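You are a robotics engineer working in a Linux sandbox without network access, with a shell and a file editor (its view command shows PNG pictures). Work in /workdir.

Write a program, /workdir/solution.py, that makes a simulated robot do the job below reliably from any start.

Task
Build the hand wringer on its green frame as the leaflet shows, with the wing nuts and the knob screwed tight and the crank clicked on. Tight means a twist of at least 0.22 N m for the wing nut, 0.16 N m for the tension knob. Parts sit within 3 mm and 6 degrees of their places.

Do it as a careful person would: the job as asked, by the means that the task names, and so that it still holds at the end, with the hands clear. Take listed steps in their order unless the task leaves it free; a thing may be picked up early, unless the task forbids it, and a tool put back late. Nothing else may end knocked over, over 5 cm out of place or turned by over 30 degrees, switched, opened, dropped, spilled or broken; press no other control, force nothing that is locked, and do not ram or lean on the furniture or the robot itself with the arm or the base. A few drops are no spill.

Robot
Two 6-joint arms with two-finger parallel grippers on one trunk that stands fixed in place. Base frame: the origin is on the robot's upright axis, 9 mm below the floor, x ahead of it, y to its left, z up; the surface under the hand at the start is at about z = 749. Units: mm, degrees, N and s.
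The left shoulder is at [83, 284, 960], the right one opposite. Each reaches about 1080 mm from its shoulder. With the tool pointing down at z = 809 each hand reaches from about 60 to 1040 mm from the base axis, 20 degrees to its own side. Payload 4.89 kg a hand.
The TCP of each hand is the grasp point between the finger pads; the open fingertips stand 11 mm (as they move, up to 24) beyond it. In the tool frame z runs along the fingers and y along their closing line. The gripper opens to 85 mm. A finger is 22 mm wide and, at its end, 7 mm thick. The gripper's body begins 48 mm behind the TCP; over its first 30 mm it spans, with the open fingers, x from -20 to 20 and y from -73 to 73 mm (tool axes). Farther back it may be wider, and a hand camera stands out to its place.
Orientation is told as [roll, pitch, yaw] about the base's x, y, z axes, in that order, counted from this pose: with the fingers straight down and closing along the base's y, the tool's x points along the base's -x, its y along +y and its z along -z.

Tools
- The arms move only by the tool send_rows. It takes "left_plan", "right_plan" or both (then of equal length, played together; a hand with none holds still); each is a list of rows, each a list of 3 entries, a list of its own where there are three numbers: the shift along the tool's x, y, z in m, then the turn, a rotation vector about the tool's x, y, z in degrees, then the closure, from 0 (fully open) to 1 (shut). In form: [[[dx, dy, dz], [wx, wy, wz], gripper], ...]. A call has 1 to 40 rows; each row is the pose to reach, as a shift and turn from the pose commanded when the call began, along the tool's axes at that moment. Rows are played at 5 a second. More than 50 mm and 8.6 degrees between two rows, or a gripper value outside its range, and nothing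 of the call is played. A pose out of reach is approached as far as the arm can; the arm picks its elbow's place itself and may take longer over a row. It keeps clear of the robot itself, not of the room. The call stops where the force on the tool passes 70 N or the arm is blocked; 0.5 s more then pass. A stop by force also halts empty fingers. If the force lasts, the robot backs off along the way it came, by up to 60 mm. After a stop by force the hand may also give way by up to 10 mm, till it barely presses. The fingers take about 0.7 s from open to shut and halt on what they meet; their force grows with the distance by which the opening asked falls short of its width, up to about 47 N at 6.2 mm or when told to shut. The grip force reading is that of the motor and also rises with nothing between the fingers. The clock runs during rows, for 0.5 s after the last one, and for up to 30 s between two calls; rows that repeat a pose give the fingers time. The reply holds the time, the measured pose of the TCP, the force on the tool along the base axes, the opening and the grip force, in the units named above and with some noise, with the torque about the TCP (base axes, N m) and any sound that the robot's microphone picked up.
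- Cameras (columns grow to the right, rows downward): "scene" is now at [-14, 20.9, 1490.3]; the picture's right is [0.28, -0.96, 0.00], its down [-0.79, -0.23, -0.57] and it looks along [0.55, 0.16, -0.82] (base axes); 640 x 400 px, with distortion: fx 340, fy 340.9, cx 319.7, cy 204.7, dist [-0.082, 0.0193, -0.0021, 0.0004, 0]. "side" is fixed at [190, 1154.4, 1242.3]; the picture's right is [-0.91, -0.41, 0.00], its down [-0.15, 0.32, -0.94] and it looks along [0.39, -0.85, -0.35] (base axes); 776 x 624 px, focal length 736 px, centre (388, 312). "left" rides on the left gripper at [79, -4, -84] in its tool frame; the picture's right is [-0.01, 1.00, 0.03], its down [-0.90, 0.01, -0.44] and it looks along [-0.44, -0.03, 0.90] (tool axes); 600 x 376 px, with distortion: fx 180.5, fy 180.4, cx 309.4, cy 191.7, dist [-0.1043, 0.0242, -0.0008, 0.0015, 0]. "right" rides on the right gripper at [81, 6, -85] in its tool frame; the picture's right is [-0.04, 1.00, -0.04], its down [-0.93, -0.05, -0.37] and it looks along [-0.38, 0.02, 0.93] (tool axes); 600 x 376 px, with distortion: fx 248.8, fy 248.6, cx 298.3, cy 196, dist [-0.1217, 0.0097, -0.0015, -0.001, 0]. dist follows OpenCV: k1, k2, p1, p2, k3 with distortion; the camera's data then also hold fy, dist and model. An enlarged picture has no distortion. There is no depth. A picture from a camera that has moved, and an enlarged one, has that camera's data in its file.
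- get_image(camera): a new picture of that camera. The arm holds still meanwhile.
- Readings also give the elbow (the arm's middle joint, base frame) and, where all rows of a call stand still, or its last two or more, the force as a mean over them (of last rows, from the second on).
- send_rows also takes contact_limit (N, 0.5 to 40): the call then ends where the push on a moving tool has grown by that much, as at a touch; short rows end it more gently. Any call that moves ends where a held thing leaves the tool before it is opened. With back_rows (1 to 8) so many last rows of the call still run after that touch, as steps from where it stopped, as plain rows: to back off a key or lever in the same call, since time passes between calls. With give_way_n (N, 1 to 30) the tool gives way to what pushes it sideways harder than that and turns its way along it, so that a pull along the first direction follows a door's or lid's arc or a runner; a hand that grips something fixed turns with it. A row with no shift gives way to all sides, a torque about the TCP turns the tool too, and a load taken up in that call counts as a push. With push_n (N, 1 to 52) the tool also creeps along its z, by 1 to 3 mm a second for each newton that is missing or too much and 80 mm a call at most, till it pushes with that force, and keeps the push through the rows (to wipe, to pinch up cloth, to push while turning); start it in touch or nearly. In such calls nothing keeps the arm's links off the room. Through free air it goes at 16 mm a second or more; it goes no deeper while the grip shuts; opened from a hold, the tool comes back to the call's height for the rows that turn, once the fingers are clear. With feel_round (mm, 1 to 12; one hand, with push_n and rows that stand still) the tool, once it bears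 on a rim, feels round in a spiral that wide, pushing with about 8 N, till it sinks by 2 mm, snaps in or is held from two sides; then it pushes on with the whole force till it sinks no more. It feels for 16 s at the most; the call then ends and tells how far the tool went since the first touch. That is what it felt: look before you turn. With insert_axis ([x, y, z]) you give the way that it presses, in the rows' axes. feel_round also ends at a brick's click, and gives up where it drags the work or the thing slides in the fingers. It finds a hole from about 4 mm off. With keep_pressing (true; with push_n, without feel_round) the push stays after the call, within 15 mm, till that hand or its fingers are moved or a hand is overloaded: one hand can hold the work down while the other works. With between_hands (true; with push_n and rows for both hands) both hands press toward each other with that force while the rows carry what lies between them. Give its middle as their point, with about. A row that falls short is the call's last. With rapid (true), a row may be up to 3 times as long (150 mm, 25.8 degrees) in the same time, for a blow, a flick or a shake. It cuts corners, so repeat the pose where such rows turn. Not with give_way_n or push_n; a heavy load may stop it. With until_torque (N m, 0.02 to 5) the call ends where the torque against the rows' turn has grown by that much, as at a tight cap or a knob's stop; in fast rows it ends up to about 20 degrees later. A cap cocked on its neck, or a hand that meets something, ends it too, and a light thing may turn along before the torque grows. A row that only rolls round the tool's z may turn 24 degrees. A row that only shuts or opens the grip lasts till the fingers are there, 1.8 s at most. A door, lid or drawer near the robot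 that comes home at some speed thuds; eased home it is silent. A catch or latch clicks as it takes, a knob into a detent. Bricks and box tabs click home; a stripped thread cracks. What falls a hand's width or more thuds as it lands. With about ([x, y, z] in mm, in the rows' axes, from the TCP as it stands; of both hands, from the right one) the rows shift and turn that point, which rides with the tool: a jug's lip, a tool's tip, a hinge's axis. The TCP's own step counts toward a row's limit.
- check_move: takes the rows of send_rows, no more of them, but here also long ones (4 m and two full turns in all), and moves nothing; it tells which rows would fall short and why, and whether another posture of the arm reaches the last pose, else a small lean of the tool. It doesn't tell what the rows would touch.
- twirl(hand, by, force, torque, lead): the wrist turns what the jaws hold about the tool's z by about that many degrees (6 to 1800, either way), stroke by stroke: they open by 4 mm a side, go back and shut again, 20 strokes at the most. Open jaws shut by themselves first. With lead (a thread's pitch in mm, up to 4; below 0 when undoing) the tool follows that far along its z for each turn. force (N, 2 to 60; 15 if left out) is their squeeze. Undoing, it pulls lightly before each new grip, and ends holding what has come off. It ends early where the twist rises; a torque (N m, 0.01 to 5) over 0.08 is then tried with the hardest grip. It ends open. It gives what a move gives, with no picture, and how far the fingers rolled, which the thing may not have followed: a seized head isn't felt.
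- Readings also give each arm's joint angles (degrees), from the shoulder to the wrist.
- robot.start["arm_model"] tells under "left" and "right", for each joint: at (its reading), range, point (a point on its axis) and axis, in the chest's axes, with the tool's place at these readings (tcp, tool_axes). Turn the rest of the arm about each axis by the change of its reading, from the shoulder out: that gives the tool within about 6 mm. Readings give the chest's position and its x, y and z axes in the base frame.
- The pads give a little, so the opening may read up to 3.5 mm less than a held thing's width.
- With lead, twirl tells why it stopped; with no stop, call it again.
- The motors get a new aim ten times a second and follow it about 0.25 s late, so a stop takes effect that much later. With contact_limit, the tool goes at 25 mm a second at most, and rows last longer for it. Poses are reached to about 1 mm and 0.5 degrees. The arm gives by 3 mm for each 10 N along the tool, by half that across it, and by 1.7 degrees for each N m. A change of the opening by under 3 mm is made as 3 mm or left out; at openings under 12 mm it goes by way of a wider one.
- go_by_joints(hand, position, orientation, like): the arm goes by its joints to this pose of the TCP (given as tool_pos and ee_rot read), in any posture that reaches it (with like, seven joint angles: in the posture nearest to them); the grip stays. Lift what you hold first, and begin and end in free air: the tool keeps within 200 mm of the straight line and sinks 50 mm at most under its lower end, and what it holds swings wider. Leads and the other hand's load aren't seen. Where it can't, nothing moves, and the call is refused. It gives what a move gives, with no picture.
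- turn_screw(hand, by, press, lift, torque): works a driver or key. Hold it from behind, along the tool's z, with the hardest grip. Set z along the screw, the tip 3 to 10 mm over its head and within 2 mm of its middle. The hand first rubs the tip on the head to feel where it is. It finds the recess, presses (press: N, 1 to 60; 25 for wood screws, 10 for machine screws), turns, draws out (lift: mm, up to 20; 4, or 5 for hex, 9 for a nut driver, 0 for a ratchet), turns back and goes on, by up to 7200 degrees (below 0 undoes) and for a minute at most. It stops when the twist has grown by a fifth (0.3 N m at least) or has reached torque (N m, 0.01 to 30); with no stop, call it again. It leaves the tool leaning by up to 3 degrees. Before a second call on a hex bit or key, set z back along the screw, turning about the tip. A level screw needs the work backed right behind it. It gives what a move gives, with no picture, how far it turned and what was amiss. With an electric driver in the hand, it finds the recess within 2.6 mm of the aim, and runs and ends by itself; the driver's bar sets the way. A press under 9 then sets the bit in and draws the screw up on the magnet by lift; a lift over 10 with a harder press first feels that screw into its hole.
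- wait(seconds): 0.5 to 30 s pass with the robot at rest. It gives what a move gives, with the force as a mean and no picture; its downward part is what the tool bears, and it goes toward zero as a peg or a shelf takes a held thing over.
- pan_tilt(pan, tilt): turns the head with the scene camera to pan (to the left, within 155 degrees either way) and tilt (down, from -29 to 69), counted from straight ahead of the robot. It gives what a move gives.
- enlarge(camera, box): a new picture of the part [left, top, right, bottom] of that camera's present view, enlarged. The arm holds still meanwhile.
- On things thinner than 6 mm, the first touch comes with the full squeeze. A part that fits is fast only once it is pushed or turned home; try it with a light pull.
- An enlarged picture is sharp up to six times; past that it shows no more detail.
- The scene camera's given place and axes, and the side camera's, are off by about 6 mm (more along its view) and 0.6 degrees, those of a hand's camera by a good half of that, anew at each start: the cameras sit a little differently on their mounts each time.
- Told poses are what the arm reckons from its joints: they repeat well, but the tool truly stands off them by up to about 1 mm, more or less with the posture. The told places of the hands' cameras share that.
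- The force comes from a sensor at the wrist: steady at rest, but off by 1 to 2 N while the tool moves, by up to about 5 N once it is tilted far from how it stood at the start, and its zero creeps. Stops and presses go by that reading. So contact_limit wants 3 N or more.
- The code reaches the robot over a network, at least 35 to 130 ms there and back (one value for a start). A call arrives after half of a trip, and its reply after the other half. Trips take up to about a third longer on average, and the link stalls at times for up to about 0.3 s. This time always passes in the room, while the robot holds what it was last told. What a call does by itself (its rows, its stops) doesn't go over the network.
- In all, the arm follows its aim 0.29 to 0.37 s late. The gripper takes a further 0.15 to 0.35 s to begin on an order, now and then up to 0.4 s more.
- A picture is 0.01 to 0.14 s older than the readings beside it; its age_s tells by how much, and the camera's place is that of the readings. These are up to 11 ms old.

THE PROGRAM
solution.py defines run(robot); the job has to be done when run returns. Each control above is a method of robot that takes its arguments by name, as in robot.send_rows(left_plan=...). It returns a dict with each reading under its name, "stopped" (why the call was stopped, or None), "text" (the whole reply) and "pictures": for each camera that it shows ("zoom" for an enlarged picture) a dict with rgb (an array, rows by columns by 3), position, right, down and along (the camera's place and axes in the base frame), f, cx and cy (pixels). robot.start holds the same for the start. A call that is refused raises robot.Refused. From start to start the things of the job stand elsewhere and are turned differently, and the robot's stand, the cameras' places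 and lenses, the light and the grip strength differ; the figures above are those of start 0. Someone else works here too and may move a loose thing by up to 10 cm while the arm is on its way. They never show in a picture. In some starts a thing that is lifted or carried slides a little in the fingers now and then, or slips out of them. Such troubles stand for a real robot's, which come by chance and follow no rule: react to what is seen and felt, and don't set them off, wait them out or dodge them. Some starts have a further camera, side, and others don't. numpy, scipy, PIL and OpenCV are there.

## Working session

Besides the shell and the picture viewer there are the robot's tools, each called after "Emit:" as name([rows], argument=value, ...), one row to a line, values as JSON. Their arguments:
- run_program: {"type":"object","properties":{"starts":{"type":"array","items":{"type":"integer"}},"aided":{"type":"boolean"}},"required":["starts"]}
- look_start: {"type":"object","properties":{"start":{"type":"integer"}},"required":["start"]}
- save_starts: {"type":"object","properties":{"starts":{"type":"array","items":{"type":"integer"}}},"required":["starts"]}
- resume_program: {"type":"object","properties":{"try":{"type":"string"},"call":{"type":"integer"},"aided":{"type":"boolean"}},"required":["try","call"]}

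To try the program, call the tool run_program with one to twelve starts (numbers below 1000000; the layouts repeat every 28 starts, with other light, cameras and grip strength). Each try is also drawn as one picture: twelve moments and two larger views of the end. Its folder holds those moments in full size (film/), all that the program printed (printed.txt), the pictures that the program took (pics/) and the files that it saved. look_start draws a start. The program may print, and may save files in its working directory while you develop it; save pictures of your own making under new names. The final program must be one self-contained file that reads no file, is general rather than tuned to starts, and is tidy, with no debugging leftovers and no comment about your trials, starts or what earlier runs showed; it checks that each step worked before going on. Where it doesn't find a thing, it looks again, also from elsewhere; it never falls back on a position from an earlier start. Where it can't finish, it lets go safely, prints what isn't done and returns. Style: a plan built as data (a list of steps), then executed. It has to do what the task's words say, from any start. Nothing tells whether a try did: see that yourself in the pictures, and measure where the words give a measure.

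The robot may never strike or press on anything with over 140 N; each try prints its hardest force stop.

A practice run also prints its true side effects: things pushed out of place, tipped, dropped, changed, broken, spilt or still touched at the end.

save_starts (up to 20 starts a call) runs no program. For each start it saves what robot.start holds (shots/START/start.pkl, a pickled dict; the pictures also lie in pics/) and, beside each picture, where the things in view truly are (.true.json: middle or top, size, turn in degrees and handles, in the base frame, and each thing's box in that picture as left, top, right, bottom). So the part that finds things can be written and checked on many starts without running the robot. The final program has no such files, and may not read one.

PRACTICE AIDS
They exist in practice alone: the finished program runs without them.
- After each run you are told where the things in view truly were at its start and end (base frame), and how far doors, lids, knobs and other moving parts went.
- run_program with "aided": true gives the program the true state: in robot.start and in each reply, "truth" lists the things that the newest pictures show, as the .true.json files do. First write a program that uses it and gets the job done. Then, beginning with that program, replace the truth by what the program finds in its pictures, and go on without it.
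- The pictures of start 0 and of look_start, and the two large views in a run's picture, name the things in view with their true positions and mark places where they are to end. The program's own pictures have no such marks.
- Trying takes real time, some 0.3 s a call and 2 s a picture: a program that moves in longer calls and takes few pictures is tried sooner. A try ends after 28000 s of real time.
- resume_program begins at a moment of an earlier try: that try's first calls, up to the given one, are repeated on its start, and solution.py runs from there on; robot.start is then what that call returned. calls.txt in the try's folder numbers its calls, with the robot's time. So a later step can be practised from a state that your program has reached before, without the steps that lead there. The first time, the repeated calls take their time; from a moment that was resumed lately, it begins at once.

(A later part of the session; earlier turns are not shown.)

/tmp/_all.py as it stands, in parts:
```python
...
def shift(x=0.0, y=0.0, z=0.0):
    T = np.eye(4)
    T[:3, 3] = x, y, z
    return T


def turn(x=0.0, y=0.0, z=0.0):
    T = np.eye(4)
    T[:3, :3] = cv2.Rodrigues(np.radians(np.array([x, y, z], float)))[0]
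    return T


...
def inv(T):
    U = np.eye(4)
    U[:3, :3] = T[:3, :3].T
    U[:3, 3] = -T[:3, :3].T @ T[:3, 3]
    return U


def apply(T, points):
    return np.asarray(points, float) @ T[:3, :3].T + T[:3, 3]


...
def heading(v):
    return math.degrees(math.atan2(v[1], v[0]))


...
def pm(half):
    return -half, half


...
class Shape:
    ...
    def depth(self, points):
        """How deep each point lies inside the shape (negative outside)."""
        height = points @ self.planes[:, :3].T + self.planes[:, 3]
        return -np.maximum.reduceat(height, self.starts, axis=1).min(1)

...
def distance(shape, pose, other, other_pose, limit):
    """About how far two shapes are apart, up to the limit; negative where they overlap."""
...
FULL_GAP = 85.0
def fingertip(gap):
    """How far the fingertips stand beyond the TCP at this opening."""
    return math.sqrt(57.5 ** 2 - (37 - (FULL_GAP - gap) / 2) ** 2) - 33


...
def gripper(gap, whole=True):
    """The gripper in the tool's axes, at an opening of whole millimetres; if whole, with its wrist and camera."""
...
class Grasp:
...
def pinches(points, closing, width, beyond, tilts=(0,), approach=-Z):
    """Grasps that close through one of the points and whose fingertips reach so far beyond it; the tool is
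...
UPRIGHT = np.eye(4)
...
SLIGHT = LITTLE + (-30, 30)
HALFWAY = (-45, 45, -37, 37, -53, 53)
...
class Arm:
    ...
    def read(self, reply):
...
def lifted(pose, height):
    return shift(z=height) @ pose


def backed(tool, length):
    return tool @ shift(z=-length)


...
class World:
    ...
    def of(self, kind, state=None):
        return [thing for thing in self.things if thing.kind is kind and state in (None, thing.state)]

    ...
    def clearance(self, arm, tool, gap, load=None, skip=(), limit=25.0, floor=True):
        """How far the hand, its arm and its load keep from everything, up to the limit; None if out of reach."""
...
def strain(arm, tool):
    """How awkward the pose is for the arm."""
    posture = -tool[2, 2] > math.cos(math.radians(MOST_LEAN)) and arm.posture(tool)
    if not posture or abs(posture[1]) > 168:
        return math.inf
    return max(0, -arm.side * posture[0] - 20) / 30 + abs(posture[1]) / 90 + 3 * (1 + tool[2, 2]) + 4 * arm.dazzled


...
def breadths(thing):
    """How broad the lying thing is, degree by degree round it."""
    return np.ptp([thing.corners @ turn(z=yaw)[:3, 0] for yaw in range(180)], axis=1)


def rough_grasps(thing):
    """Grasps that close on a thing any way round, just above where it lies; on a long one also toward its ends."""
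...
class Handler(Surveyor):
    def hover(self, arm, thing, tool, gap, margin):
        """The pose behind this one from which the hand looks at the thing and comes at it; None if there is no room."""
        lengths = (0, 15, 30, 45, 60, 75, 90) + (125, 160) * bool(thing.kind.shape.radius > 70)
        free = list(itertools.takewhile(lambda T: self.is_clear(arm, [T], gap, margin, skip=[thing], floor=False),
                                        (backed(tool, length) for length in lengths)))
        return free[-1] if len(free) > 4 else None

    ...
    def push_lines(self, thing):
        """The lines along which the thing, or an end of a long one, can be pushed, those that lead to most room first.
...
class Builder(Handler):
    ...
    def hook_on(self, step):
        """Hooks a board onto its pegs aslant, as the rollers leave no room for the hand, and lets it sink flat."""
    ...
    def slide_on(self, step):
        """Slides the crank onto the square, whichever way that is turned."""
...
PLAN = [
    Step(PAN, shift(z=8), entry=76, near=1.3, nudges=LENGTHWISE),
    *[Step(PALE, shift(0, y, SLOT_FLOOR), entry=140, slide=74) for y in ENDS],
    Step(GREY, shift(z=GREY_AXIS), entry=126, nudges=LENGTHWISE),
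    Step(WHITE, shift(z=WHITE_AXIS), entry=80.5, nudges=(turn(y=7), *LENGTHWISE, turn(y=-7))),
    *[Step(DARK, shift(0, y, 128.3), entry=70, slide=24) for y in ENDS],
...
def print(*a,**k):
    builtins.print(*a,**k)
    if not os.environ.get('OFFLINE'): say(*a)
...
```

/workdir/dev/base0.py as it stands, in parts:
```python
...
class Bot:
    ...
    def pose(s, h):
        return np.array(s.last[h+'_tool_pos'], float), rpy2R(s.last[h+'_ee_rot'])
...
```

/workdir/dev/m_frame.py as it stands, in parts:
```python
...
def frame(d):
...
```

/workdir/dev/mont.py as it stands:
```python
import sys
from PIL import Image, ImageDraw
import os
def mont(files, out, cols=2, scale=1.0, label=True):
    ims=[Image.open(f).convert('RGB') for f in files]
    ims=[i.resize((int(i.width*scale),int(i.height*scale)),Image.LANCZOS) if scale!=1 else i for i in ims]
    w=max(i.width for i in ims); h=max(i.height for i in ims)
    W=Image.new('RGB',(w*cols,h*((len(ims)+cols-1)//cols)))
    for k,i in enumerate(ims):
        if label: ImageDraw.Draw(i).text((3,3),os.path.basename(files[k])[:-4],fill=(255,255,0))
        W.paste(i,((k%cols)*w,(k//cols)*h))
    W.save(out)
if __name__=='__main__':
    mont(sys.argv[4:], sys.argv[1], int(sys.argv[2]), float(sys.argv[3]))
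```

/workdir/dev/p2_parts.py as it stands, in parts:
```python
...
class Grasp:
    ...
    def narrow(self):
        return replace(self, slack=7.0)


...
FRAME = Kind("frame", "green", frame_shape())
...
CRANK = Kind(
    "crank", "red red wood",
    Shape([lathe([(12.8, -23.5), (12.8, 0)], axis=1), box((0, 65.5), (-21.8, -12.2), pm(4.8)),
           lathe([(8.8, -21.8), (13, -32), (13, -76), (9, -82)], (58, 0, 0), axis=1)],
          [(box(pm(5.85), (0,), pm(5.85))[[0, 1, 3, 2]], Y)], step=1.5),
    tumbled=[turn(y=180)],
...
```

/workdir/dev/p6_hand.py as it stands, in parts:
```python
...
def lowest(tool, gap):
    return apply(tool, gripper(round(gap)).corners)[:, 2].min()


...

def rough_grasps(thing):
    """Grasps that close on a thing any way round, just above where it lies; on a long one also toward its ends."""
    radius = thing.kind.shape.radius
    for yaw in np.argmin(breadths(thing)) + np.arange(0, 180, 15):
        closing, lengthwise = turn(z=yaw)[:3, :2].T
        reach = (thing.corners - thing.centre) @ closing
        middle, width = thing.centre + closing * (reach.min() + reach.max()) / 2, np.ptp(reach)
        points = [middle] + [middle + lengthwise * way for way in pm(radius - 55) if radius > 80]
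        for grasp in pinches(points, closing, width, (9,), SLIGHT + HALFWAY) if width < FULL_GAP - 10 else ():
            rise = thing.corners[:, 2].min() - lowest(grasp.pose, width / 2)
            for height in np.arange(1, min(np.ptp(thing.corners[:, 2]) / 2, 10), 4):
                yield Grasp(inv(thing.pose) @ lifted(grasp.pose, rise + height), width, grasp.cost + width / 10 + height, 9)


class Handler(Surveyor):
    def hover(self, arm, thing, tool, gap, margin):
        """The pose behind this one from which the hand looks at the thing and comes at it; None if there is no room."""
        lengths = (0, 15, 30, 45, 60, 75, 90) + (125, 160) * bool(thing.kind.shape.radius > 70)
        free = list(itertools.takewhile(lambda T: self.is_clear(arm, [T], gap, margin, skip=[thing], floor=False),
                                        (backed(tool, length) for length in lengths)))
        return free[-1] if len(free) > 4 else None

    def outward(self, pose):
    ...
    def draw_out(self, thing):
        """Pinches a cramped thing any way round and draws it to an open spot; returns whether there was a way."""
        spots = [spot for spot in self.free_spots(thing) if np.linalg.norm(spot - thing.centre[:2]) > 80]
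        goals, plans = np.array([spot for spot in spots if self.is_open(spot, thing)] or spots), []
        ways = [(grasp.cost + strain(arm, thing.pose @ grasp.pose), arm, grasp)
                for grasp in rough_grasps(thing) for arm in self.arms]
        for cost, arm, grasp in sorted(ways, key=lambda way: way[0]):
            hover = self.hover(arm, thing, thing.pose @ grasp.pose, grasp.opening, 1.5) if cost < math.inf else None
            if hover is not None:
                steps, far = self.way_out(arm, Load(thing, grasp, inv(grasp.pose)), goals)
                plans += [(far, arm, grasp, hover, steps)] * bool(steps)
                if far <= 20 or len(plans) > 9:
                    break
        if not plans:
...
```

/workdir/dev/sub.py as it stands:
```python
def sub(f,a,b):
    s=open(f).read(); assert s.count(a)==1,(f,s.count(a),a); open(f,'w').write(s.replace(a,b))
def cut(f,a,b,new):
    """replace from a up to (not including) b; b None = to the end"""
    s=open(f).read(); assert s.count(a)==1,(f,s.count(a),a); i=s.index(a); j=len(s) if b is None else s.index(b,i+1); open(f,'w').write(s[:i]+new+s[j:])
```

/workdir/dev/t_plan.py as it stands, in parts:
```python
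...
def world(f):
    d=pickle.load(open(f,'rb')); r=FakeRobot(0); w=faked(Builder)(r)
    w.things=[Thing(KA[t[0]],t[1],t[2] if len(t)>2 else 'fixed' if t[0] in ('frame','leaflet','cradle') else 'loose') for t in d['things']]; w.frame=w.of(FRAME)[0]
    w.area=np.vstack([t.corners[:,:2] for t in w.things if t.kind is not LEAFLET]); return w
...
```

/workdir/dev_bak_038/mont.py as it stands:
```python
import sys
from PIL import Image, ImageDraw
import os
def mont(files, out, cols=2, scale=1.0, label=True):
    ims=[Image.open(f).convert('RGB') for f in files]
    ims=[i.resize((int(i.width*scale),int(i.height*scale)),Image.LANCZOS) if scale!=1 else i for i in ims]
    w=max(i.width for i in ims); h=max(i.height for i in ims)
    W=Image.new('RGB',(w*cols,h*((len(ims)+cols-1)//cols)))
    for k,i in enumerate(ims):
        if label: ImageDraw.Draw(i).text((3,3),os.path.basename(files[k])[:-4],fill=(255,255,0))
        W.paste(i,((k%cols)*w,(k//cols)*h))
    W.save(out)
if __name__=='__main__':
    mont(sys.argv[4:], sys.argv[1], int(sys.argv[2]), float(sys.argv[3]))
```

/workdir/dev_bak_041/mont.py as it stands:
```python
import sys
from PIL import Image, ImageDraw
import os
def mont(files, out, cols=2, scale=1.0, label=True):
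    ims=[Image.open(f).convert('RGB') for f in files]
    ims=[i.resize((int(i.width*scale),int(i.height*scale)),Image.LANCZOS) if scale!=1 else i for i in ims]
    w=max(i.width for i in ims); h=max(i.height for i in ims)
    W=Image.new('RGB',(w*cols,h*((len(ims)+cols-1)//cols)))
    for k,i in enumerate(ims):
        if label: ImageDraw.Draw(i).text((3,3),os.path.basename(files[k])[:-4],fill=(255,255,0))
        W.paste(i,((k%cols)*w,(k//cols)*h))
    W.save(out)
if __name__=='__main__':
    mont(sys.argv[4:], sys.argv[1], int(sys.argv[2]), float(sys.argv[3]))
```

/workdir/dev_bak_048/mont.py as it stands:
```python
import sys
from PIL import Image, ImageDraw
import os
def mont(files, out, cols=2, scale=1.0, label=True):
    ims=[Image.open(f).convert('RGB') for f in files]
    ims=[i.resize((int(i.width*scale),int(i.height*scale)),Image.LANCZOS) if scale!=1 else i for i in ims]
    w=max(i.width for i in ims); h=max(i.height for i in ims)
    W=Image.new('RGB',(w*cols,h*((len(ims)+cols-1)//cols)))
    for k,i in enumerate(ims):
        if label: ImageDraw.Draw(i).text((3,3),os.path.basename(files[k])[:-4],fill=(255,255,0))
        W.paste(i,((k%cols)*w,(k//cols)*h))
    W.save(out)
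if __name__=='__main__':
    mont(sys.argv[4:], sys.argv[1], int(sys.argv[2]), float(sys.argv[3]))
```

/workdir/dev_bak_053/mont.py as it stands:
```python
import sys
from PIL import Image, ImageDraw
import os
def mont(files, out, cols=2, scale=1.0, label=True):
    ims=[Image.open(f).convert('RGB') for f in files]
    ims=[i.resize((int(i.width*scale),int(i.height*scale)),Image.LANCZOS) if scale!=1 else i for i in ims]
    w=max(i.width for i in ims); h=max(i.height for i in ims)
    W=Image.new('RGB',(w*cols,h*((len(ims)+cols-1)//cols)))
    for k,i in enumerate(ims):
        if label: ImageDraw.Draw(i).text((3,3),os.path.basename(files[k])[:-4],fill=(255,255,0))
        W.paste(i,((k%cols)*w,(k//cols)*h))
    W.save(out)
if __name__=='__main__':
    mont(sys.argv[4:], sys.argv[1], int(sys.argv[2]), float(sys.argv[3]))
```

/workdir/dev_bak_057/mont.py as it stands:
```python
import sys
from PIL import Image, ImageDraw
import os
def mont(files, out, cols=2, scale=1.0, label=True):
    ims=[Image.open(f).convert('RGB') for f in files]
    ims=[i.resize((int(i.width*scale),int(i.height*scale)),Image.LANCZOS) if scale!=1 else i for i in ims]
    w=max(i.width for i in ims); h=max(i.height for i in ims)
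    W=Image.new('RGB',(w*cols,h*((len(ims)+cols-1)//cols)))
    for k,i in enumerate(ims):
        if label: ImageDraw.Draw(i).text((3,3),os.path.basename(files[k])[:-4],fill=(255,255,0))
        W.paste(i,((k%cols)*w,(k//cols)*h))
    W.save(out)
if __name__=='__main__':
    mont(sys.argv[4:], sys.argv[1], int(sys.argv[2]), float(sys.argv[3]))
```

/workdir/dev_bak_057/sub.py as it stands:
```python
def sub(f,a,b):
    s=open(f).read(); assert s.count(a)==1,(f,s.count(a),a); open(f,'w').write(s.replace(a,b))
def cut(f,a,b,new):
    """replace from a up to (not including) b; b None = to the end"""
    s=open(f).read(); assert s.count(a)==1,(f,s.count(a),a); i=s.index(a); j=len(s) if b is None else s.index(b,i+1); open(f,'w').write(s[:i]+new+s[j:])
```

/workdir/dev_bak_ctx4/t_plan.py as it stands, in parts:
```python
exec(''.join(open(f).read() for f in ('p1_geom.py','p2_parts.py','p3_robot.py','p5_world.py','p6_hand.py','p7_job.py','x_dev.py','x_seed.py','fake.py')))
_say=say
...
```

```bash
cd /workdir/dev; cat > t_393b.py <<'E'
import sys; sys.argv=['x']
__name__='x'
exec(open('t_plan.py').read())
F,rel=pickle.load(open('/tmp/c393.pkl','rb'))
w=world('/workdir/runs/048_start281/state_1.pkl'); w.area=world('/workdir/runs/048_start281/state_cal.pkl').area
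print(w.frame.pose[:3,3],heading(w.frame.pose[:3,0]))
for t in w.things: t.pose=lifted(t.pose,F[2,3]-w.frame.pose[2,3]) if t is not w.frame else t.pose
w.frame.pose=lifted(w.frame.pose,F[2,3]-w.frame.pose[2,3])
c=w.of(CRANK)[0]; c.pose=w.frame.pose@rel
print([(t.kind.name,t.state,(inv(w.frame.pose)@t.pose)[:3,3].round()) for t in w.things if t.state!='fitted'])
print('dist',distance(CRANK.shape,c.pose,FRAME.shape,w.frame.pose,30), breadths(c).min())
G=list(rough_grasps(c)); print(len(G), sorted({round(g.width) for g in G}))
print(sum(w.hover(a,c,c.pose@g.pose,g.opening,1.5) is not None for g in G for a in w.arms))
for g in (*CRANK.holds,*CRANK.others):
  for a in w.arms:
    T=c.pose@g.pose
    if strain(a,T)<math.inf and g.width<26: print(a.name,g.width,(inv(w.frame.pose)@T)[:3,2:].T.round(1).tolist(),[round(w.clearance(a,backed(T,b),g.narrow.opening,skip=[c],floor=False)) for b in (0,30,60)])
for p,d,l in w.push_lines(c): print(apply(inv(w.frame.pose),p).round(),(d@w.frame.pose[:3,:3]).round(2),l)
E
python3 t_393b.py 2>&1 | tail -70; grep -n "SLIGHT\s*=\|HALFWAY\s*=\|SLIGHT," p2_parts.py | head -3; sed -n '/^def gripper/,/^@dataclass/p' p2_parts.py
```

```text
[747.49  58.74 730.74] 6.64064157024388
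[('frame', 'fixed', array([0., 0., 0.])), ('leaflet', 'fixed', array([ 156., -318.,    1.])), ('wooden stand', 'loose', array([-198., -416.,   25.])), ('cradle', 'fixed', array([-76., 413.,   0.]))]
dist 1.6136032980576402 62.04711044525175
264 [62, 69, 72, 73]
0
left 9.8 [[0.0, -0.0, -1.0], [29.8, -134.6, 29.1]] [-40, -23, -20]
right 9.8 [[0.0, -0.0, -1.0], [29.8, -134.6, 29.1]] [-40, -23, -20]
left 9.8 [[0.0, -0.0, -1.0], [29.8, -134.6, 29.1]] [-40, -23, -20]
right 9.8 [[0.0, -0.0, -1.0], [29.8, -134.6, 29.1]] [-40, -23, -20]
right 9.8 [[-0.3, 0.0, -1.0], [33.8, -135.1, 28.6]] [-9, -5, -7]
right 9.8 [[-0.3, 0.0, -1.0], [33.8, -135.1, 28.6]] [-9, -7, -9]
left 9.8 [[0.3, -0.0, -1.0], [25.9, -134.1, 28.6]] [-48, -23, -26]
right 9.8 [[0.3, -0.0, -1.0], [25.9, -134.1, 28.6]] [-48, -23, -26]
left 9.8 [[0.3, -0.0, -1.0], [25.9, -134.1, 28.6]] [-48, -23, -26]
right 9.8 [[0.3, -0.0, -1.0], [25.9, -134.1, 28.6]] [-48, -23, -26]
left 9.8 [[0.5, -0.1, -0.9], [22.2, -133.7, 27.0]] [-22, -20, -14]
right 9.8 [[0.5, -0.1, -0.9], [22.2, -133.7, 27.0]] [-22, -20, -14]
left 9.8 [[0.5, -0.1, -0.9], [22.2, -133.7, 27.0]] [-22, -20, -14]
right 9.8 [[0.5, -0.1, -0.9], [22.2, -133.7, 27.0]] [-22, -20, -14]
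left 9.8 [[0.0, -0.0, -1.0], [29.8, -134.6, 34.1]] [-38, -20, -20]
right 9.8 [[0.0, -0.0, -1.0], [29.8, -134.6, 34.1]] [-38, -20, -20]
left 9.8 [[0.0, -0.0, -1.0], [29.8, -134.6, 34.1]] [-38, -20, -20]
right 9.8 [[0.0, -0.0, -1.0], [29.8, -134.6, 34.1]] [-38, -20, -20]
right 9.8 [[-0.3, 0.0, -1.0], [35.1, -135.3, 33.4]] [-9, -4, -7]
right 9.8 [[-0.3, 0.0, -1.0], [35.1, -135.3, 33.4]] [-9, -7, -9]
left 9.8 [[0.3, -0.0, -1.0], [24.6, -134.0, 33.4]] [-44, -23, -26]
right 9.8 [[0.3, -0.0, -1.0], [24.6, -134.0, 33.4]] [-44, -23, -26]
left 9.8 [[0.3, -0.0, -1.0], [24.6, -134.0, 33.4]] [-44, -23, -26]
right 9.8 [[0.3, -0.0, -1.0], [24.6, -134.0, 33.4]] [-44, -23, -26]
left 9.8 [[0.5, -0.1, -0.9], [19.7, -133.4, 31.4]] [-22, -19, -12]
right 9.8 [[0.5, -0.1, -0.9], [19.7, -133.4, 31.4]] [-22, -19, -12]
left 9.8 [[0.5, -0.1, -0.9], [19.7, -133.4, 31.4]] [-22, -19, -12]
right 9.8 [[0.5, -0.1, -0.9], [19.7, -133.4, 31.4]] [-22, -19, -12]
left 23.5 [[0.0, -0.0, -1.0], [1.4, -136.1, 29.8]] [-38, -23, -19]
right 23.5 [[0.0, -0.0, -1.0], [1.4, -136.1, 29.8]] [-36, -23, -19]
left 23.5 [[0.0, -0.0, -1.0], [1.4, -136.1, 29.8]] [-38, -23, -19]
right 23.5 [[0.0, -0.0, -1.0], [1.4, -136.1, 29.8]] [-36, -23, -19]
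right 23.5 [[-0.3, 0.0, -1.0], [5.6, -136.7, 29.2]] [-24, -16, -9]
right 23.5 [[-0.3, 0.0, -1.0], [5.6, -136.7, 29.2]] [-24, -16, -9]
left 23.5 [[0.3, -0.0, -1.0], [-2.7, -135.6, 29.2]] [-38, -17, -20]
right 23.5 [[0.3, -0.0, -1.0], [-2.7, -135.6, 29.2]] [-38, -17, -20]
left 23.5 [[0.3, -0.0, -1.0], [-2.7, -135.6, 29.2]] [-38, -17, -20]
right 23.5 [[0.3, -0.0, -1.0], [-2.7, -135.6, 29.2]] [-38, -17, -20]
Traceback (most recent call last):
  File "/workdir/dev/t_393b.py", line 17, in <module>
    if strain(a,T)<math.inf and g.width<26: print(a.name,g.width,(inv(w.frame.pose)@T)[:3,2:].T.round(1).tolist(),[round(w.clearance(a,backed(T,b),g.narrow.opening,skip=[c],floor=False)) for b in (0,30,60)])
                                                                                                                   ~~~~~^^^^^^^^^^^^^^^^^^^^^^^^^^^^^^^^^^^^^^^^^^^^^^^^^^^^^^^^^^^^^^^^^^
TypeError: type NoneType doesn't define __round__ method
178:SLIGHT = LITTLE + (-30, 30)
179:HALFWAY = (-45, 45, -37, 37, -53, 53)
190:    + pinches(along((0, 35), 7), X, 52, (6,), SLIGHT, Z)
def gripper(gap, whole=True):
    """The gripper in the tool's axes, at an opening of whole millimetres; if whole, with its wrist and camera."""
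    y, t = gap / 2, fingertip(gap)
    swing = math.asin(37 / 57.5) - math.asin((37 - (FULL_GAP - gap) / 2) / 57.5)
    ky = 30.6 + 31.5 * math.cos(swing) + 3.75 * math.sin(swing)
    kz = -83.5 + 31.5 * math.sin(swing) - 3.75 * math.cos(swing)
    finger = [box(pm(11), (y, y + 7), (t - 37.5, t)),
              slab(7.5, [(y + 7, t - 4), (y + 12.5, t - 6), (y + 13, t - 38), (y + 7, t - 38)]),
              slab(13.5, [(y + 7, t - 42), (y + 28, t - 44), (y + 31, t - 49), (ky + 6, kz), (ky, kz - 6), (ky - 6, kz)]),
              slab(19.5, [(y + 2, t - 43), (y + 8, t - 38), (y + 14, t - 44), (19, -82), (8, -77)]),
              slab(7, [(25, -90), (ky, kz - 6), (ky, kz + 6), (25, -78)])]
    body = [np.vstack([box(pm(17), pm(24), (-60,)), lathe([(39, -100), (39, -145)], sides=12)]),
            box(pm(17), pm(20), (-60, -50.5)),
            lathe([(41, -145), (41, -200)], sides=12), box((-55, -30), pm(25), (-130, -85)),
            apply(shift(86, 0, -94) @ turn(y=-25), box(pm(19), pm(21), pm(17))), box((35, 80), pm(8), (-130, -98))]
    return Shape(mirrored(finger, 1) + (body if whole else body[:2]), step=5.0)


PADS = Shape(mirrored([box((9.4, 9.5), (45.3, 50.7), (-25, 10.1))], 1),      # the open pads' grey sides and far edges
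             [(box(pm(9.5), (side * 42.4,), (-25, 10.1))[[0, 1, 3, 1]], -side * Y) for side in (1, -1)], step=1.5)


@dataclass(eq=False)
```

```bash
cd /workdir/dev; cat t_near.py; cat x_push.py; python3 - <<'E'
s=open('t_393b.py').read()
i=s.index('for g in (*CRANK.holds'); j=s.index('for p,d,l in w.push_lines')
open('t_393b.py','w').write(s[:i]+s[j:])
E
python3 t_393b.py | tail; sed -n '/^class Shape/,/^def camera_pose/p' p1_geom.py | head -120
```

```text
# offline: parts lying at random near the frame, at their step; is there any move?  python3 t_near.py SEED N [kinds]
import sys; ARG=sys.argv[1:]; sys.argv=['x']
exec(open('/workdir/dev/t_plan.py').read().split("if __name__")[0])
RUNS=sorted(glob.glob('/workdir/runs/058_*'))+sorted(glob.glob('/workdir/runs/048_*'))
def scene(seed,idx):
    rng=np.random.default_rng([seed,idx]); step=PLAN[idx]; kind=step.kind
    run=RUNS[rng.integers(len(RUNS))]
    f=run+('/state_cal.pkl' if idx==0 else '/state_%d.pkl'%(len(PLAN)-idx+1))
    if not os.path.exists(f): return None
    w=world(f); w.area=pickle.load(open(f,'rb'))['area']; t=w.of(kind,'loose')[0]
    for o in w.of(kind,'loose')[1:]: w.things.remove(o)
    faces=kind.faces+kind.tumbled
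    for _ in range(999):
        face=faces[0] if rng.random()<.5 else faces[rng.integers(len(faces))]
        yaw=rng.uniform(0,360) if kind.shape.radius<70 or rng.random()<.3 else rng.normal(0,10)
        t.pose=w.frame.pose@shift(*rng.uniform((-150,-200),(150,230))*[1,1 if kind.shape.radius<70 else .3])@turn(z=yaw)@face
        if all(distance(kind.shape,t.pose,o.kind.shape,o.pose,2)>=1 for o in w.things if o is not t) and distance(kind.shape,t.pose,FRAME.shape,w.frame.pose,80)<70: break
    return w,t,step,run
if __name__=='__main__':
  for idx in [int(a) for a in ARG[2:]]:
    out=[]
    for seed in range(int(ARG[0]),int(ARG[0])+int(ARG[1])):
        sc=scene(seed,idx)
        if not sc: continue
        w,t,step,run=sc; LOG.clear(); t0=time.process_time(); P=inv(w.frame.pose)@t.pose
        at=(apply(P,t.kind.shape.centre)[:2].round(),round(heading(P[:3,0])),P[2,:3].round(1),round(distance(t.kind.shape,t.pose,FRAME.shape,w.frame.pose,80)))
        try: getattr(w,step.put)(step)
        except Trouble as e: LOG.append('FAIL %s'%str(e)[:25])
        _say(idx,seed,step.kind.name[:5],*at,' '.join(LOG),round(time.process_time()-t0)); sys.stdout.flush()

# forced test of push_out: parts are laid near the frame, then pushed out
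_fetch0=Handler.fetch; _DONE={}
def _near(s,t):
    k=t.kind; P=[]
    for d in range(70,170,10):
        for sx,y,yaw in itertools.product((-1,1),(0,40,-40),(0,180) if k.shape.radius>70 else range(0,360,45)):
            r=s.frame.pose@shift(sx*d,y)@turn(z=yaw)@k.faces[0]
            if all(distance(k.shape,lifted(r,h),o.kind.shape,o.pose,6)>=6 for h in (0,30) for o in s.things if o is not t): yield r
def _fetch(s,kind,ways):
    sel=int(abs(s.robot.start['left_tool_pos'][0])*10)%2
    n=_DONE[kind]=_DONE.get(kind,0)+1
    if kind is BOARD and n>1 and s.of(BOARD,'fitted'):
        for t in s.of(BOARD,'fixed'): t.state='loose'
    if n==1 and (kind is BOARD or kind in ((BAR,GUARD,KNOB,DARK),(BRIDGE,NUT,CRANK,SPRING))[sel]):
        t=s.of(kind,'loose')[0]; c=copy.copy(s); c.rests=lambda thing,face: itertools.islice(_near(s,thing),60)
        move=c.relay(t,lambda r:True,turnings(kind)[:1])
        if move:
            way,t.pose,rest=move; s.pick(way.arm,t,way.grasp); s.set_down(way.arm,rest); s.locate(way.arm,t)
            say('LAID',kind.name,apply(inv(s.frame.pose),t.centre))
            if kind is BOARD: t.state='fixed'
            else:
                t0=time.process_time(); ok=s.push_out(t)
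                say('PUSHED',ok,kind.name,[(apply(inv(s.frame.pose),o.centre),o.pose[2,:3]) for o in s.of(kind,'loose')],time.process_time()-t0)
    return _fetch0(s,kind,ways)
Handler.fetch=_fetch
264 [62, 69, 72, 73]
0
[   5. -123.    1.] [ 0.11 -0.99  0.  ] 140
[  36. -128.    1.] [ 0.11 -0.99  0.  ] 130
[  -7. -121.    1.] [ 0.59 -0.81  0.  ] 100
[ 59. -73.   1.] [ 0.11 -0.99  0.  ] 90
[  44. -125.    1.] [ 0.59 -0.81  0.  ] 80
[ -11. -126.    1.] [ 0.92 -0.4   0.  ] 70
[ 53. -77.   1.] [ 0.59 -0.81  0.  ] 70
[  47. -117.    1.] [ 0.92 -0.4   0.  ] 70
class Shape:
    """A union of convex solids, with the rims of its holes, and points strewn along its edges."""

    def __init__(self, solids, rims=(), step=2.0):
        self.solids = solids
        self.corners = np.vstack(list(solids) + [ring for ring, _ in rims])
        planes, edges, first = [], [], 0
        for k, solid in enumerate(solids):
            hull = ConvexHull(solid)
            planes.append(np.unique(hull.equations.round(5), axis=0))
            for i, (triangle, others) in enumerate(zip(hull.simplices, hull.neighbors)):
                for opposite, j in enumerate(others):
                    n1, n2 = hull.equations[i, :3], hull.equations[j, :3]
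                    if i < j and n1 @ n2 < 0.9995:
                        edges.append((*(np.delete(triangle, opposite) + first), k, *n1, *n2))
            first += len(solid)
        for ring, normal in rims:
            edges += [(first + i, first + (i + 1) % len(ring), -1, *normal, *normal) for i in range(len(ring))]
            first += len(ring)
        self.planes = np.vstack(planes)
        self.starts = np.cumsum([0] + [len(p) for p in planes[:-1]])
        self._strew(np.array(edges), step)
        self.low, self.high = self.corners.min(0), self.corners.max(0)
        self.centre = (self.low + self.high) / 2
        self.radius = np.linalg.norm(self.corners - self.centre, axis=1).max()
        skin = np.vstack([self.corners, self.points])
        self.skin = skin[np.unique(np.round(skin / 4), axis=0, return_index=True)[1]]

    def _strew(self, edges, step):
        ends = edges[:, :2].astype(int)
        length = np.linalg.norm(self.corners[ends[:, 1]] - self.corners[ends[:, 0]], axis=1)
        count = np.maximum(1, np.round(length / step)).astype(int)
        which = np.repeat(np.arange(len(edges)), count)
        part = np.concatenate([(np.arange(n) + 0.5) / n for n in count])
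        a, b = self.corners[ends[which, 0]], self.corners[ends[which, 1]]
        points, n1, n2 = a + (b - a) * part[:, None], edges[which, 3:6], edges[which, 6:9]
        rim = edges[which, 2] < 0
        off1 = self.depth(points + 0.1 * unit(n1 - n2) + 0.02 * n1) > 0
        off2 = self.depth(points + 0.1 * unit(n2 - n1) + 0.02 * n2) > 0
        ahead = self.depth(points + 0.1 * unit(n1 + n2)) > 0
        keep = rim | ~(off1 | off2) | ((off1 != off2) & ahead)
        self.points, self.along = points[keep], unit(b - a)[keep]
        self.n1, self.n2 = n1[keep], n2[keep]
        self.sharp = (rim | ((n1 * n2).sum(1) < 0.87))[keep]
        self.weight = (length / count / step)[which][keep]

    def depth(self, points):
        """How deep each point lies inside the shape (negative outside)."""
        height = points @ self.planes[:, :3].T + self.planes[:, 3]
        return -np.maximum.reduceat(height, self.starts, axis=1).min(1)

    def hides(self, eye, points, slack=0.5):
        """Whether the shape lies between the eye and each point."""
        ray = (points - eye).astype(np.float32)
        rate = ray @ self.planes[:, :3].T.astype(np.float32)
        rate[np.abs(rate) < 1e-6] = 1e-6
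        at = -(self.planes[:, :3] @ eye + self.planes[:, 3] + 0.05).astype(np.float32) / rate
        enter = np.maximum.reduceat(np.where(rate < 0, at, 0), self.starts, axis=1)
        leave = np.minimum.reduceat(np.where(rate > 0, at, 1), self.starts, axis=1)
        return ((leave - enter) * np.linalg.norm(ray, axis=1)[:, None] > slack * 0.1).any(1)

    def edges_seen(self, eye, most=None):
        """Indices of the edge points that show from the eye, and which of them are on an outline."""
        to_eye = eye - self.points
        f1, f2 = (self.n1 * to_eye).sum(1) > 0, (self.n2 * to_eye).sum(1) > 0
        index = np.flatnonzero((f1 != f2) | (self.sharp & f1))
        if most and len(index) > most:
            index = index[np.linspace(0, len(index) - 1, most).astype(int)]
        index = index[~self.hides(eye, self.points[index])]
        return index, (f1 != f2)[index]


def distance(shape, pose, other, other_pose, limit):
    """About how far two shapes are apart, up to the limit; negative where they overlap."""
    T = inv(other_pose) @ pose
    if np.linalg.norm(apply(T, shape.centre) - other.centre) < shape.radius + other.radius + limit:
        for a, b, U in ((shape, other, T), (other, shape, inv(T))):
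            points = apply(U, a.skin)
            points = points[((points > b.low - limit) & (points < b.high + limit)).all(1)]
            if len(points):
                limit = min(limit, -b.depth(points).max())
    return limit


# ---------------------------------------------------------------- pictures

class Picture:
    """A picture with its camera. A hand's picture keeps the tool's pose, so the camera's mount can be corrected."""

    def __init__(self, data, pose=None, tool=None):
        self.rgb = data["rgb"]
        self.height, self.width = self.rgb.shape[:2]
        self.f = np.array([data["f"], data.get("fy", data["f"])], float)
        self.centre = np.array([data["cx"], data["cy"]], float)
        self.dist = None if data.get("dist") is None else np.array(data["dist"], float)
        self.pose = camera_pose(data) if pose is None else pose
        self.tool = tool
        self.smooth = cv2.GaussianBlur(np.sqrt(self.rgb.astype(np.float32) + 6) * 16, (0, 0), 0.8)

    def pixels(self, points):
        """Pixels of points that are given in the camera's axes."""
        xy = points[:, :2] / np.maximum(points[:, 2:], 1.0)
        if self.dist is not None:
            k1, k2, p1, p2, _ = self.dist
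            x, y = xy.T
            r2 = np.minimum(x * x + y * y, 0.9 / (3 * abs(k1)) if k2 < 0.45 * k1 * k1 else 9)
            xy = xy * (1 + k1 * r2 + k2 * r2 * r2)[:, None] + np.c_[2 * p1 * x * y + p2 * (r2 + 2 * x * x),
                                                                    2 * p2 * x * y + p1 * (r2 + 2 * y * y)]
        return xy * self.f + self.centre

    def project(self, points):
        return self.pixels(apply(inv(self.pose), np.atleast_2d(points)))

    def inside(self, uv, margin=0):
        return (uv >= margin).all(-1) & (uv <= np.array([self.width, self.height]) - 1 - margin).all(-1)

    def rays(self, uv):
        xy = (np.atleast_2d(uv) - self.centre) / self.f
        if self.dist is not None:
            xy = cv2.undistortPointsIter(xy[:, None].astype(float), np.eye(3), self.dist, None, None,
```

```bash
cd /workdir/dev; cp -r /workdir/dev /tmp/dev_v6; PYTHONPATH=. python3 - <<'E'
from sub import *
s=open('p6_hand.py').read()
i=s.index('def rough_grasps(thing):'); j=s.index('class Handler(')
s=s[:i]+'''def low_pinches(thing, points, closing, offsets=(0,)):
    """Grasps that close on these points of a thing, just above where it lies; the tool's pose is in the base's axes."""
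    reach, corners = (points - thing.centre) @ closing, thing.corners
    middle, width = thing.centre + closing * (reach.min() + reach.max()) / 2, np.ptp(reach)
    middles = [middle + np.cross(Z, closing) * offset for offset in offsets if width < FULL_GAP - 10]
    for grasp in pinches(middles, closing, width, (9,), SLIGHT + HALFWAY):
        rise = corners[:, 2].min() - lowest(grasp.pose, width / 2)
        for height in np.arange(1, min(np.ptp(corners[:, 2]) / 2, 10), 4):
            yield Grasp(lifted(grasp.pose, rise + height), width, grasp.cost + width / 10 + height, 9)


def rough_grasps(thing):
    """Grasps that close on a lying thing any way round; on a long one also toward its ends."""
    radius = thing.kind.shape.radius
    for yaw in np.argmin(breadths(thing)) + np.arange(0, 180, 15):
        for grasp in low_pinches(thing, thing.corners, turn(z=yaw)[:3, 0], (0, *pm(radius - 55)) if radius > 80 else (0,)):
            yield replace(grasp, pose=inv(thing.pose) @ grasp.pose)


def end_grasps(thing):
    """Grasps that close on no more than an end that juts out from a lying thing."""
    shape, level = thing.kind.shape, min(thing.pose[:3, :3].T, key=lambda axis: abs(axis[2]))
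    skin = apply(thing.pose, shape.skin)
    for yaw, bite in itertools.product(heading(level) + np.arange(0, 360, 90), (28, 11) if shape.radius > 32 else ()):
        closing, outward = turn(z=yaw)[:3, :2].T
        root = (skin @ outward).max() - bite
        for grasp in low_pinches(thing, skin[skin @ outward > root], closing):
            pad = apply(grasp.pose, [(x, 0, fingertip(grasp.width) - z) for x in range(-11, 12, 2) for z in range(0, 30, 2)])
            onto_end = inv(thing.pose) @ shift(*outward * (root - (pad @ outward).min()))
            if (shape.depth(apply(onto_end, pad)) > 0).sum() > 20:
                yield replace(grasp, pose=onto_end @ grasp.pose, cost=grasp.cost + 30 - bite / 2)


'''+s[j:]
open('p6_hand.py','w').write(s)
sub('p6_hand.py','''                for grasp in rough_grasps(thing) for arm in self.arms]''','''                for grasp in (*rough_grasps(thing), *end_grasps(thing)) for arm in self.arms]''')
E
cat >> t_393b.py <<'E'
G=list(end_grasps(c)); print(len(G), sorted({round(g.width) for g in G}))
for g in G:
  for a in w.arms:
    if strain(a,c.pose@g.pose)<math.inf and w.hover(a,c,c.pose@g.pose,g.opening,1.5) is not None: print(a.name,round(g.width),round(g.cost,1),(inv(w.frame.pose)@c.pose@g.pose)[:3,2:].T.round(1).tolist(), round(distance(gripper(round(g.width+2)),g.pose,CRANK.shape,UPRIGHT,3),1))
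c.state='loose'; t0=time.process_time()
try: w.slide_on(PLAN[-1])
except Trouble as e: print(e)
print(LOG,time.process_time()-t0)
print({k.name:round(k.shape.radius) for k in KA.values()})
E
python3 t_393b.py | tail -22
```

```text
[ -11. -126.    1.] [ 0.92 -0.4   0.  ] 70
[ 53. -77.   1.] [ 0.59 -0.81  0.  ] 70
[  47. -117.    1.] [ 0.92 -0.4   0.  ] 70
339 [24, 26, 70]
right 26 30.1 [[0.1, 0.5, -0.9], [-1.3, -158.6, 28.2]] 1.2
right 26 34.1 [[0.1, 0.5, -0.9], [-1.3, -158.6, 32.2]] 1.2
right 26 38.1 [[0.1, 0.5, -0.9], [-1.3, -158.6, 36.2]] 1.2
right 26 31.1 [[0.1, 0.7, -0.7], [-1.7, -161.8, 26.6]] 1.2
right 26 35.1 [[0.1, 0.7, -0.7], [-1.7, -161.8, 30.6]] 1.2
right 26 31.1 [[0.1, 0.7, -0.7], [-1.7, -161.8, 26.6]] 1.2
right 26 35.1 [[0.1, 0.7, -0.7], [-1.7, -161.8, 30.6]] 1.2
right 26 30.5 [[0.1, 0.6, -0.8], [-1.5, -160.3, 27.7]] 1.2
right 26 34.5 [[0.1, 0.6, -0.8], [-1.5, -160.3, 31.7]] 1.2
right 26 38.5 [[0.1, 0.6, -0.8], [-1.5, -160.3, 35.7]] 1.2
right 26 30.5 [[0.1, 0.6, -0.8], [-1.5, -160.3, 27.7]] 1.2
right 26 34.5 [[0.1, 0.6, -0.8], [-1.5, -160.3, 31.7]] 1.2
right 26 38.5 [[0.1, 0.6, -0.8], [-1.5, -160.3, 35.7]] 1.2
right 26 31.6 [[0.1, 0.8, -0.6], [-1.9, -162.8, 25.0]] 1.2
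right 26 35.6 [[0.1, 0.8, -0.6], [-1.9, -162.8, 29.0]] 1.2
right 26 39.6 [[0.1, 0.8, -0.6], [-1.9, -162.8, 33.0]] 1.2
['(DRAWr25,30.1,20)', 'crank:r0'] 10.156161846
{'frame': 183, 'drip pan': 89, 'pale bearing block': 24, 'dark bearing block': 27, 'coil spring': 16, 'grey roller': 138, 'white roller': 129, 'pressure bar': 116, 'gear guard': 64, 'top bridge': 122, 'wing nut': 23, 'tension knob': 35, 'feed board': 101, 'crank': 59, 'wooden stand': 39, 'cradle': 95, 'leaflet': 257}
```

```bash
cd /workdir/dev; cat > t_386.py <<'E'
import sys; sys.argv=['x']
__name__='x'
exec(open('t_plan.py').read())
rng=np.random.default_rng(0)
for run in ('051_start302','047_start274'):
  f='/workdir/runs/%s/state_3.pkl'%run
  for off in ((0,0),(1.5,-1.5),(3,-3)):
    w=world(f); w.area=pickle.load(open(f,'rb'))['area']; LOG.clear()
    def locate(arm,thing,*a,w=w):
        if not a and getattr(w,'just',0): thing.pose=shift(*off)@thing.pose; LOG.append('%s%d'%(thing.pose[:2,3].round(),heading(thing.pose[:3,0])))
        w.just=0; return True
    sd=w.set_down
    def set_down(arm,rest,w=w,sd=sd): sd(arm,rest); w.just=1
    w.locate=locate; w.set_down=set_down; t0=time.process_time()
    try: w.hook_on(PLAN[-2])
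    except Trouble as e: LOG.append(str(e))
    print(run,off,round(w.table,1),' '.join(LOG),round(time.process_time()-t0))
E
python3 t_386.py
```

```text
051_start302 (0, 0) 749.0 (Rr) [ 777. -170.]29 feed:l2/22 5
051_start302 (1.5, -1.5) 749.0 (Rr) [ 778. -171.]29 feed:l2/22 4
051_start302 (3, -3) 749.0 (Rr) [ 780. -173.]29 feed:l2/22 4
047_start274 (0, 0) 748.4 (Rr) [ 777. -171.]29 feed:l2/22 4
047_start274 (1.5, -1.5) 748.4 (Rr) [ 778. -172.]29 feed:l2/22 4
047_start274 (3, -3) 748.4 (Rr) [ 780. -174.]29 feed:l2/22 4
```

```bash
cd /workdir/dev; sed -i 's/^rng=.*/_F=FakeRobot; FakeRobot=lambda n: _F(386)/; s/for off in ((0,0),(1.5,-1.5),(3,-3))/for off in ((0,0),(1.5,-1.5),(-2,2),(2,2),(-2,-2))/' t_386.py; python3 t_386.py; cd /workdir/runs/064_start386/pics; python3 /workdir/dev/mont.py /tmp/m.png 4 0.55 588_zoom.png 590_zoom.png 596_zoom.png 598_zoom.png 602_zoom.png 605_zoom.png 607_zoom.png 613_zoom.png 617_zoom.png 621_zoom.png 625_zoom.png 627_zoom.png 633_zoom.png 636_zoom.png 640_zoom.png 644_zoom.png; for n in 598 602 605 607 613 617 621 625 627 633 636 640 644 646 652 656 660 664 666 672; do python3 -c "
import json;d=json.load(open('${n}_zoom.json'));print($n,[round(v) for v in d['position']],[round(v,2) for v in d['along']],[round(v,2) for v in d['right']])"; done
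```

```text
051_start302 (0, 0) 749.0 (Rr) [ 777. -170.]29 feed:l2/22 5
051_start302 (1.5, -1.5) 749.0 (Rr) [ 778. -171.]29 feed:l2/22 4
051_start302 (-2, 2) 749.0 (Rr) [ 775. -168.]29 feed:l2/22 4
051_start302 (2, 2) 749.0 (Rr) [ 779. -168.]29 feed:l2/22 4
051_start302 (-2, -2) 749.0 (Rr) [ 775. -172.]29 feed:l2/22 4
047_start274 (0, 0) 748.4 (Rr) [ 777. -171.]29 feed:l2/22 4
047_start274 (1.5, -1.5) 748.4 (Rr) [ 778. -172.]29 feed:l2/22 4
047_start274 (-2, 2) 748.4 (Rr) [ 775. -169.]29 feed:l2/22 4
047_start274 (2, 2) 748.4 (Rr) [ 779. -169.]29 feed:l2/22 4
047_start274 (-2, -2) 748.4 (Rr) [ 775. -173.]29 feed:l2/22 4
598 [859, -278, 1019] [0.15, 0.39, -0.91] [-0.88, 0.47, 0.05]
602 [858, -277, 858] [0.16, 0.39, -0.91] [-0.88, 0.47, 0.05]
605 [781, -173, 944] [-0.26, 0.33, -0.91] [-0.85, -0.53, 0.05]
607 [781, -172, 884] [-0.26, 0.32, -0.91] [-0.85, -0.53, 0.06]
613 [782, -174, 908] [-0.26, 0.33, -0.91] [-0.85, -0.53, 0.05]
617 [773, -170, 1017] [0.26, -0.33, -0.91] [0.85, 0.52, 0.05]
621 [774, -171, 857] [0.26, -0.33, -0.91] [0.85, 0.52, 0.05]
625 [781, -174, 944] [-0.26, 0.33, -0.91] [-0.85, -0.52, 0.05]
627 [782, -174, 882] [-0.26, 0.33, -0.91] [-0.85, -0.53, 0.05]
633 [782, -173, 907] [-0.26, 0.33, -0.91] [-0.85, -0.53, 0.05]
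636 [774, -170, 1018] [0.26, -0.33, -0.91] [0.85, 0.53, 0.05]
640 [774, -170, 858] [0.26, -0.33, -0.91] [0.85, 0.53, 0.05]
644 [781, -174, 944] [-0.26, 0.33, -0.91] [-0.85, -0.52, 0.05]
646 [781, -174, 883] [-0.26, 0.33, -0.91] [-0.85, -0.52, 0.05]
652 [781, -174, 907] [-0.26, 0.33, -0.91] [-0.85, -0.52, 0.05]
656 [774, -170, 1018] [0.25, -0.33, -0.91] [0.85, 0.52, 0.05]
660 [774, -171, 858] [0.26, -0.33, -0.91] [0.85, 0.52, 0.05]
664 [780, -174, 944] [-0.26, 0.33, -0.91] [-0.85, -0.52, 0.05]
666 [782, -173, 883] [-0.26, 0.33, -0.91] [-0.85, -0.53, 0.05]
672 [781, -173, 906] [-0.26, 0.33, -0.91] [-0.85, -0.53, 0.05]
```

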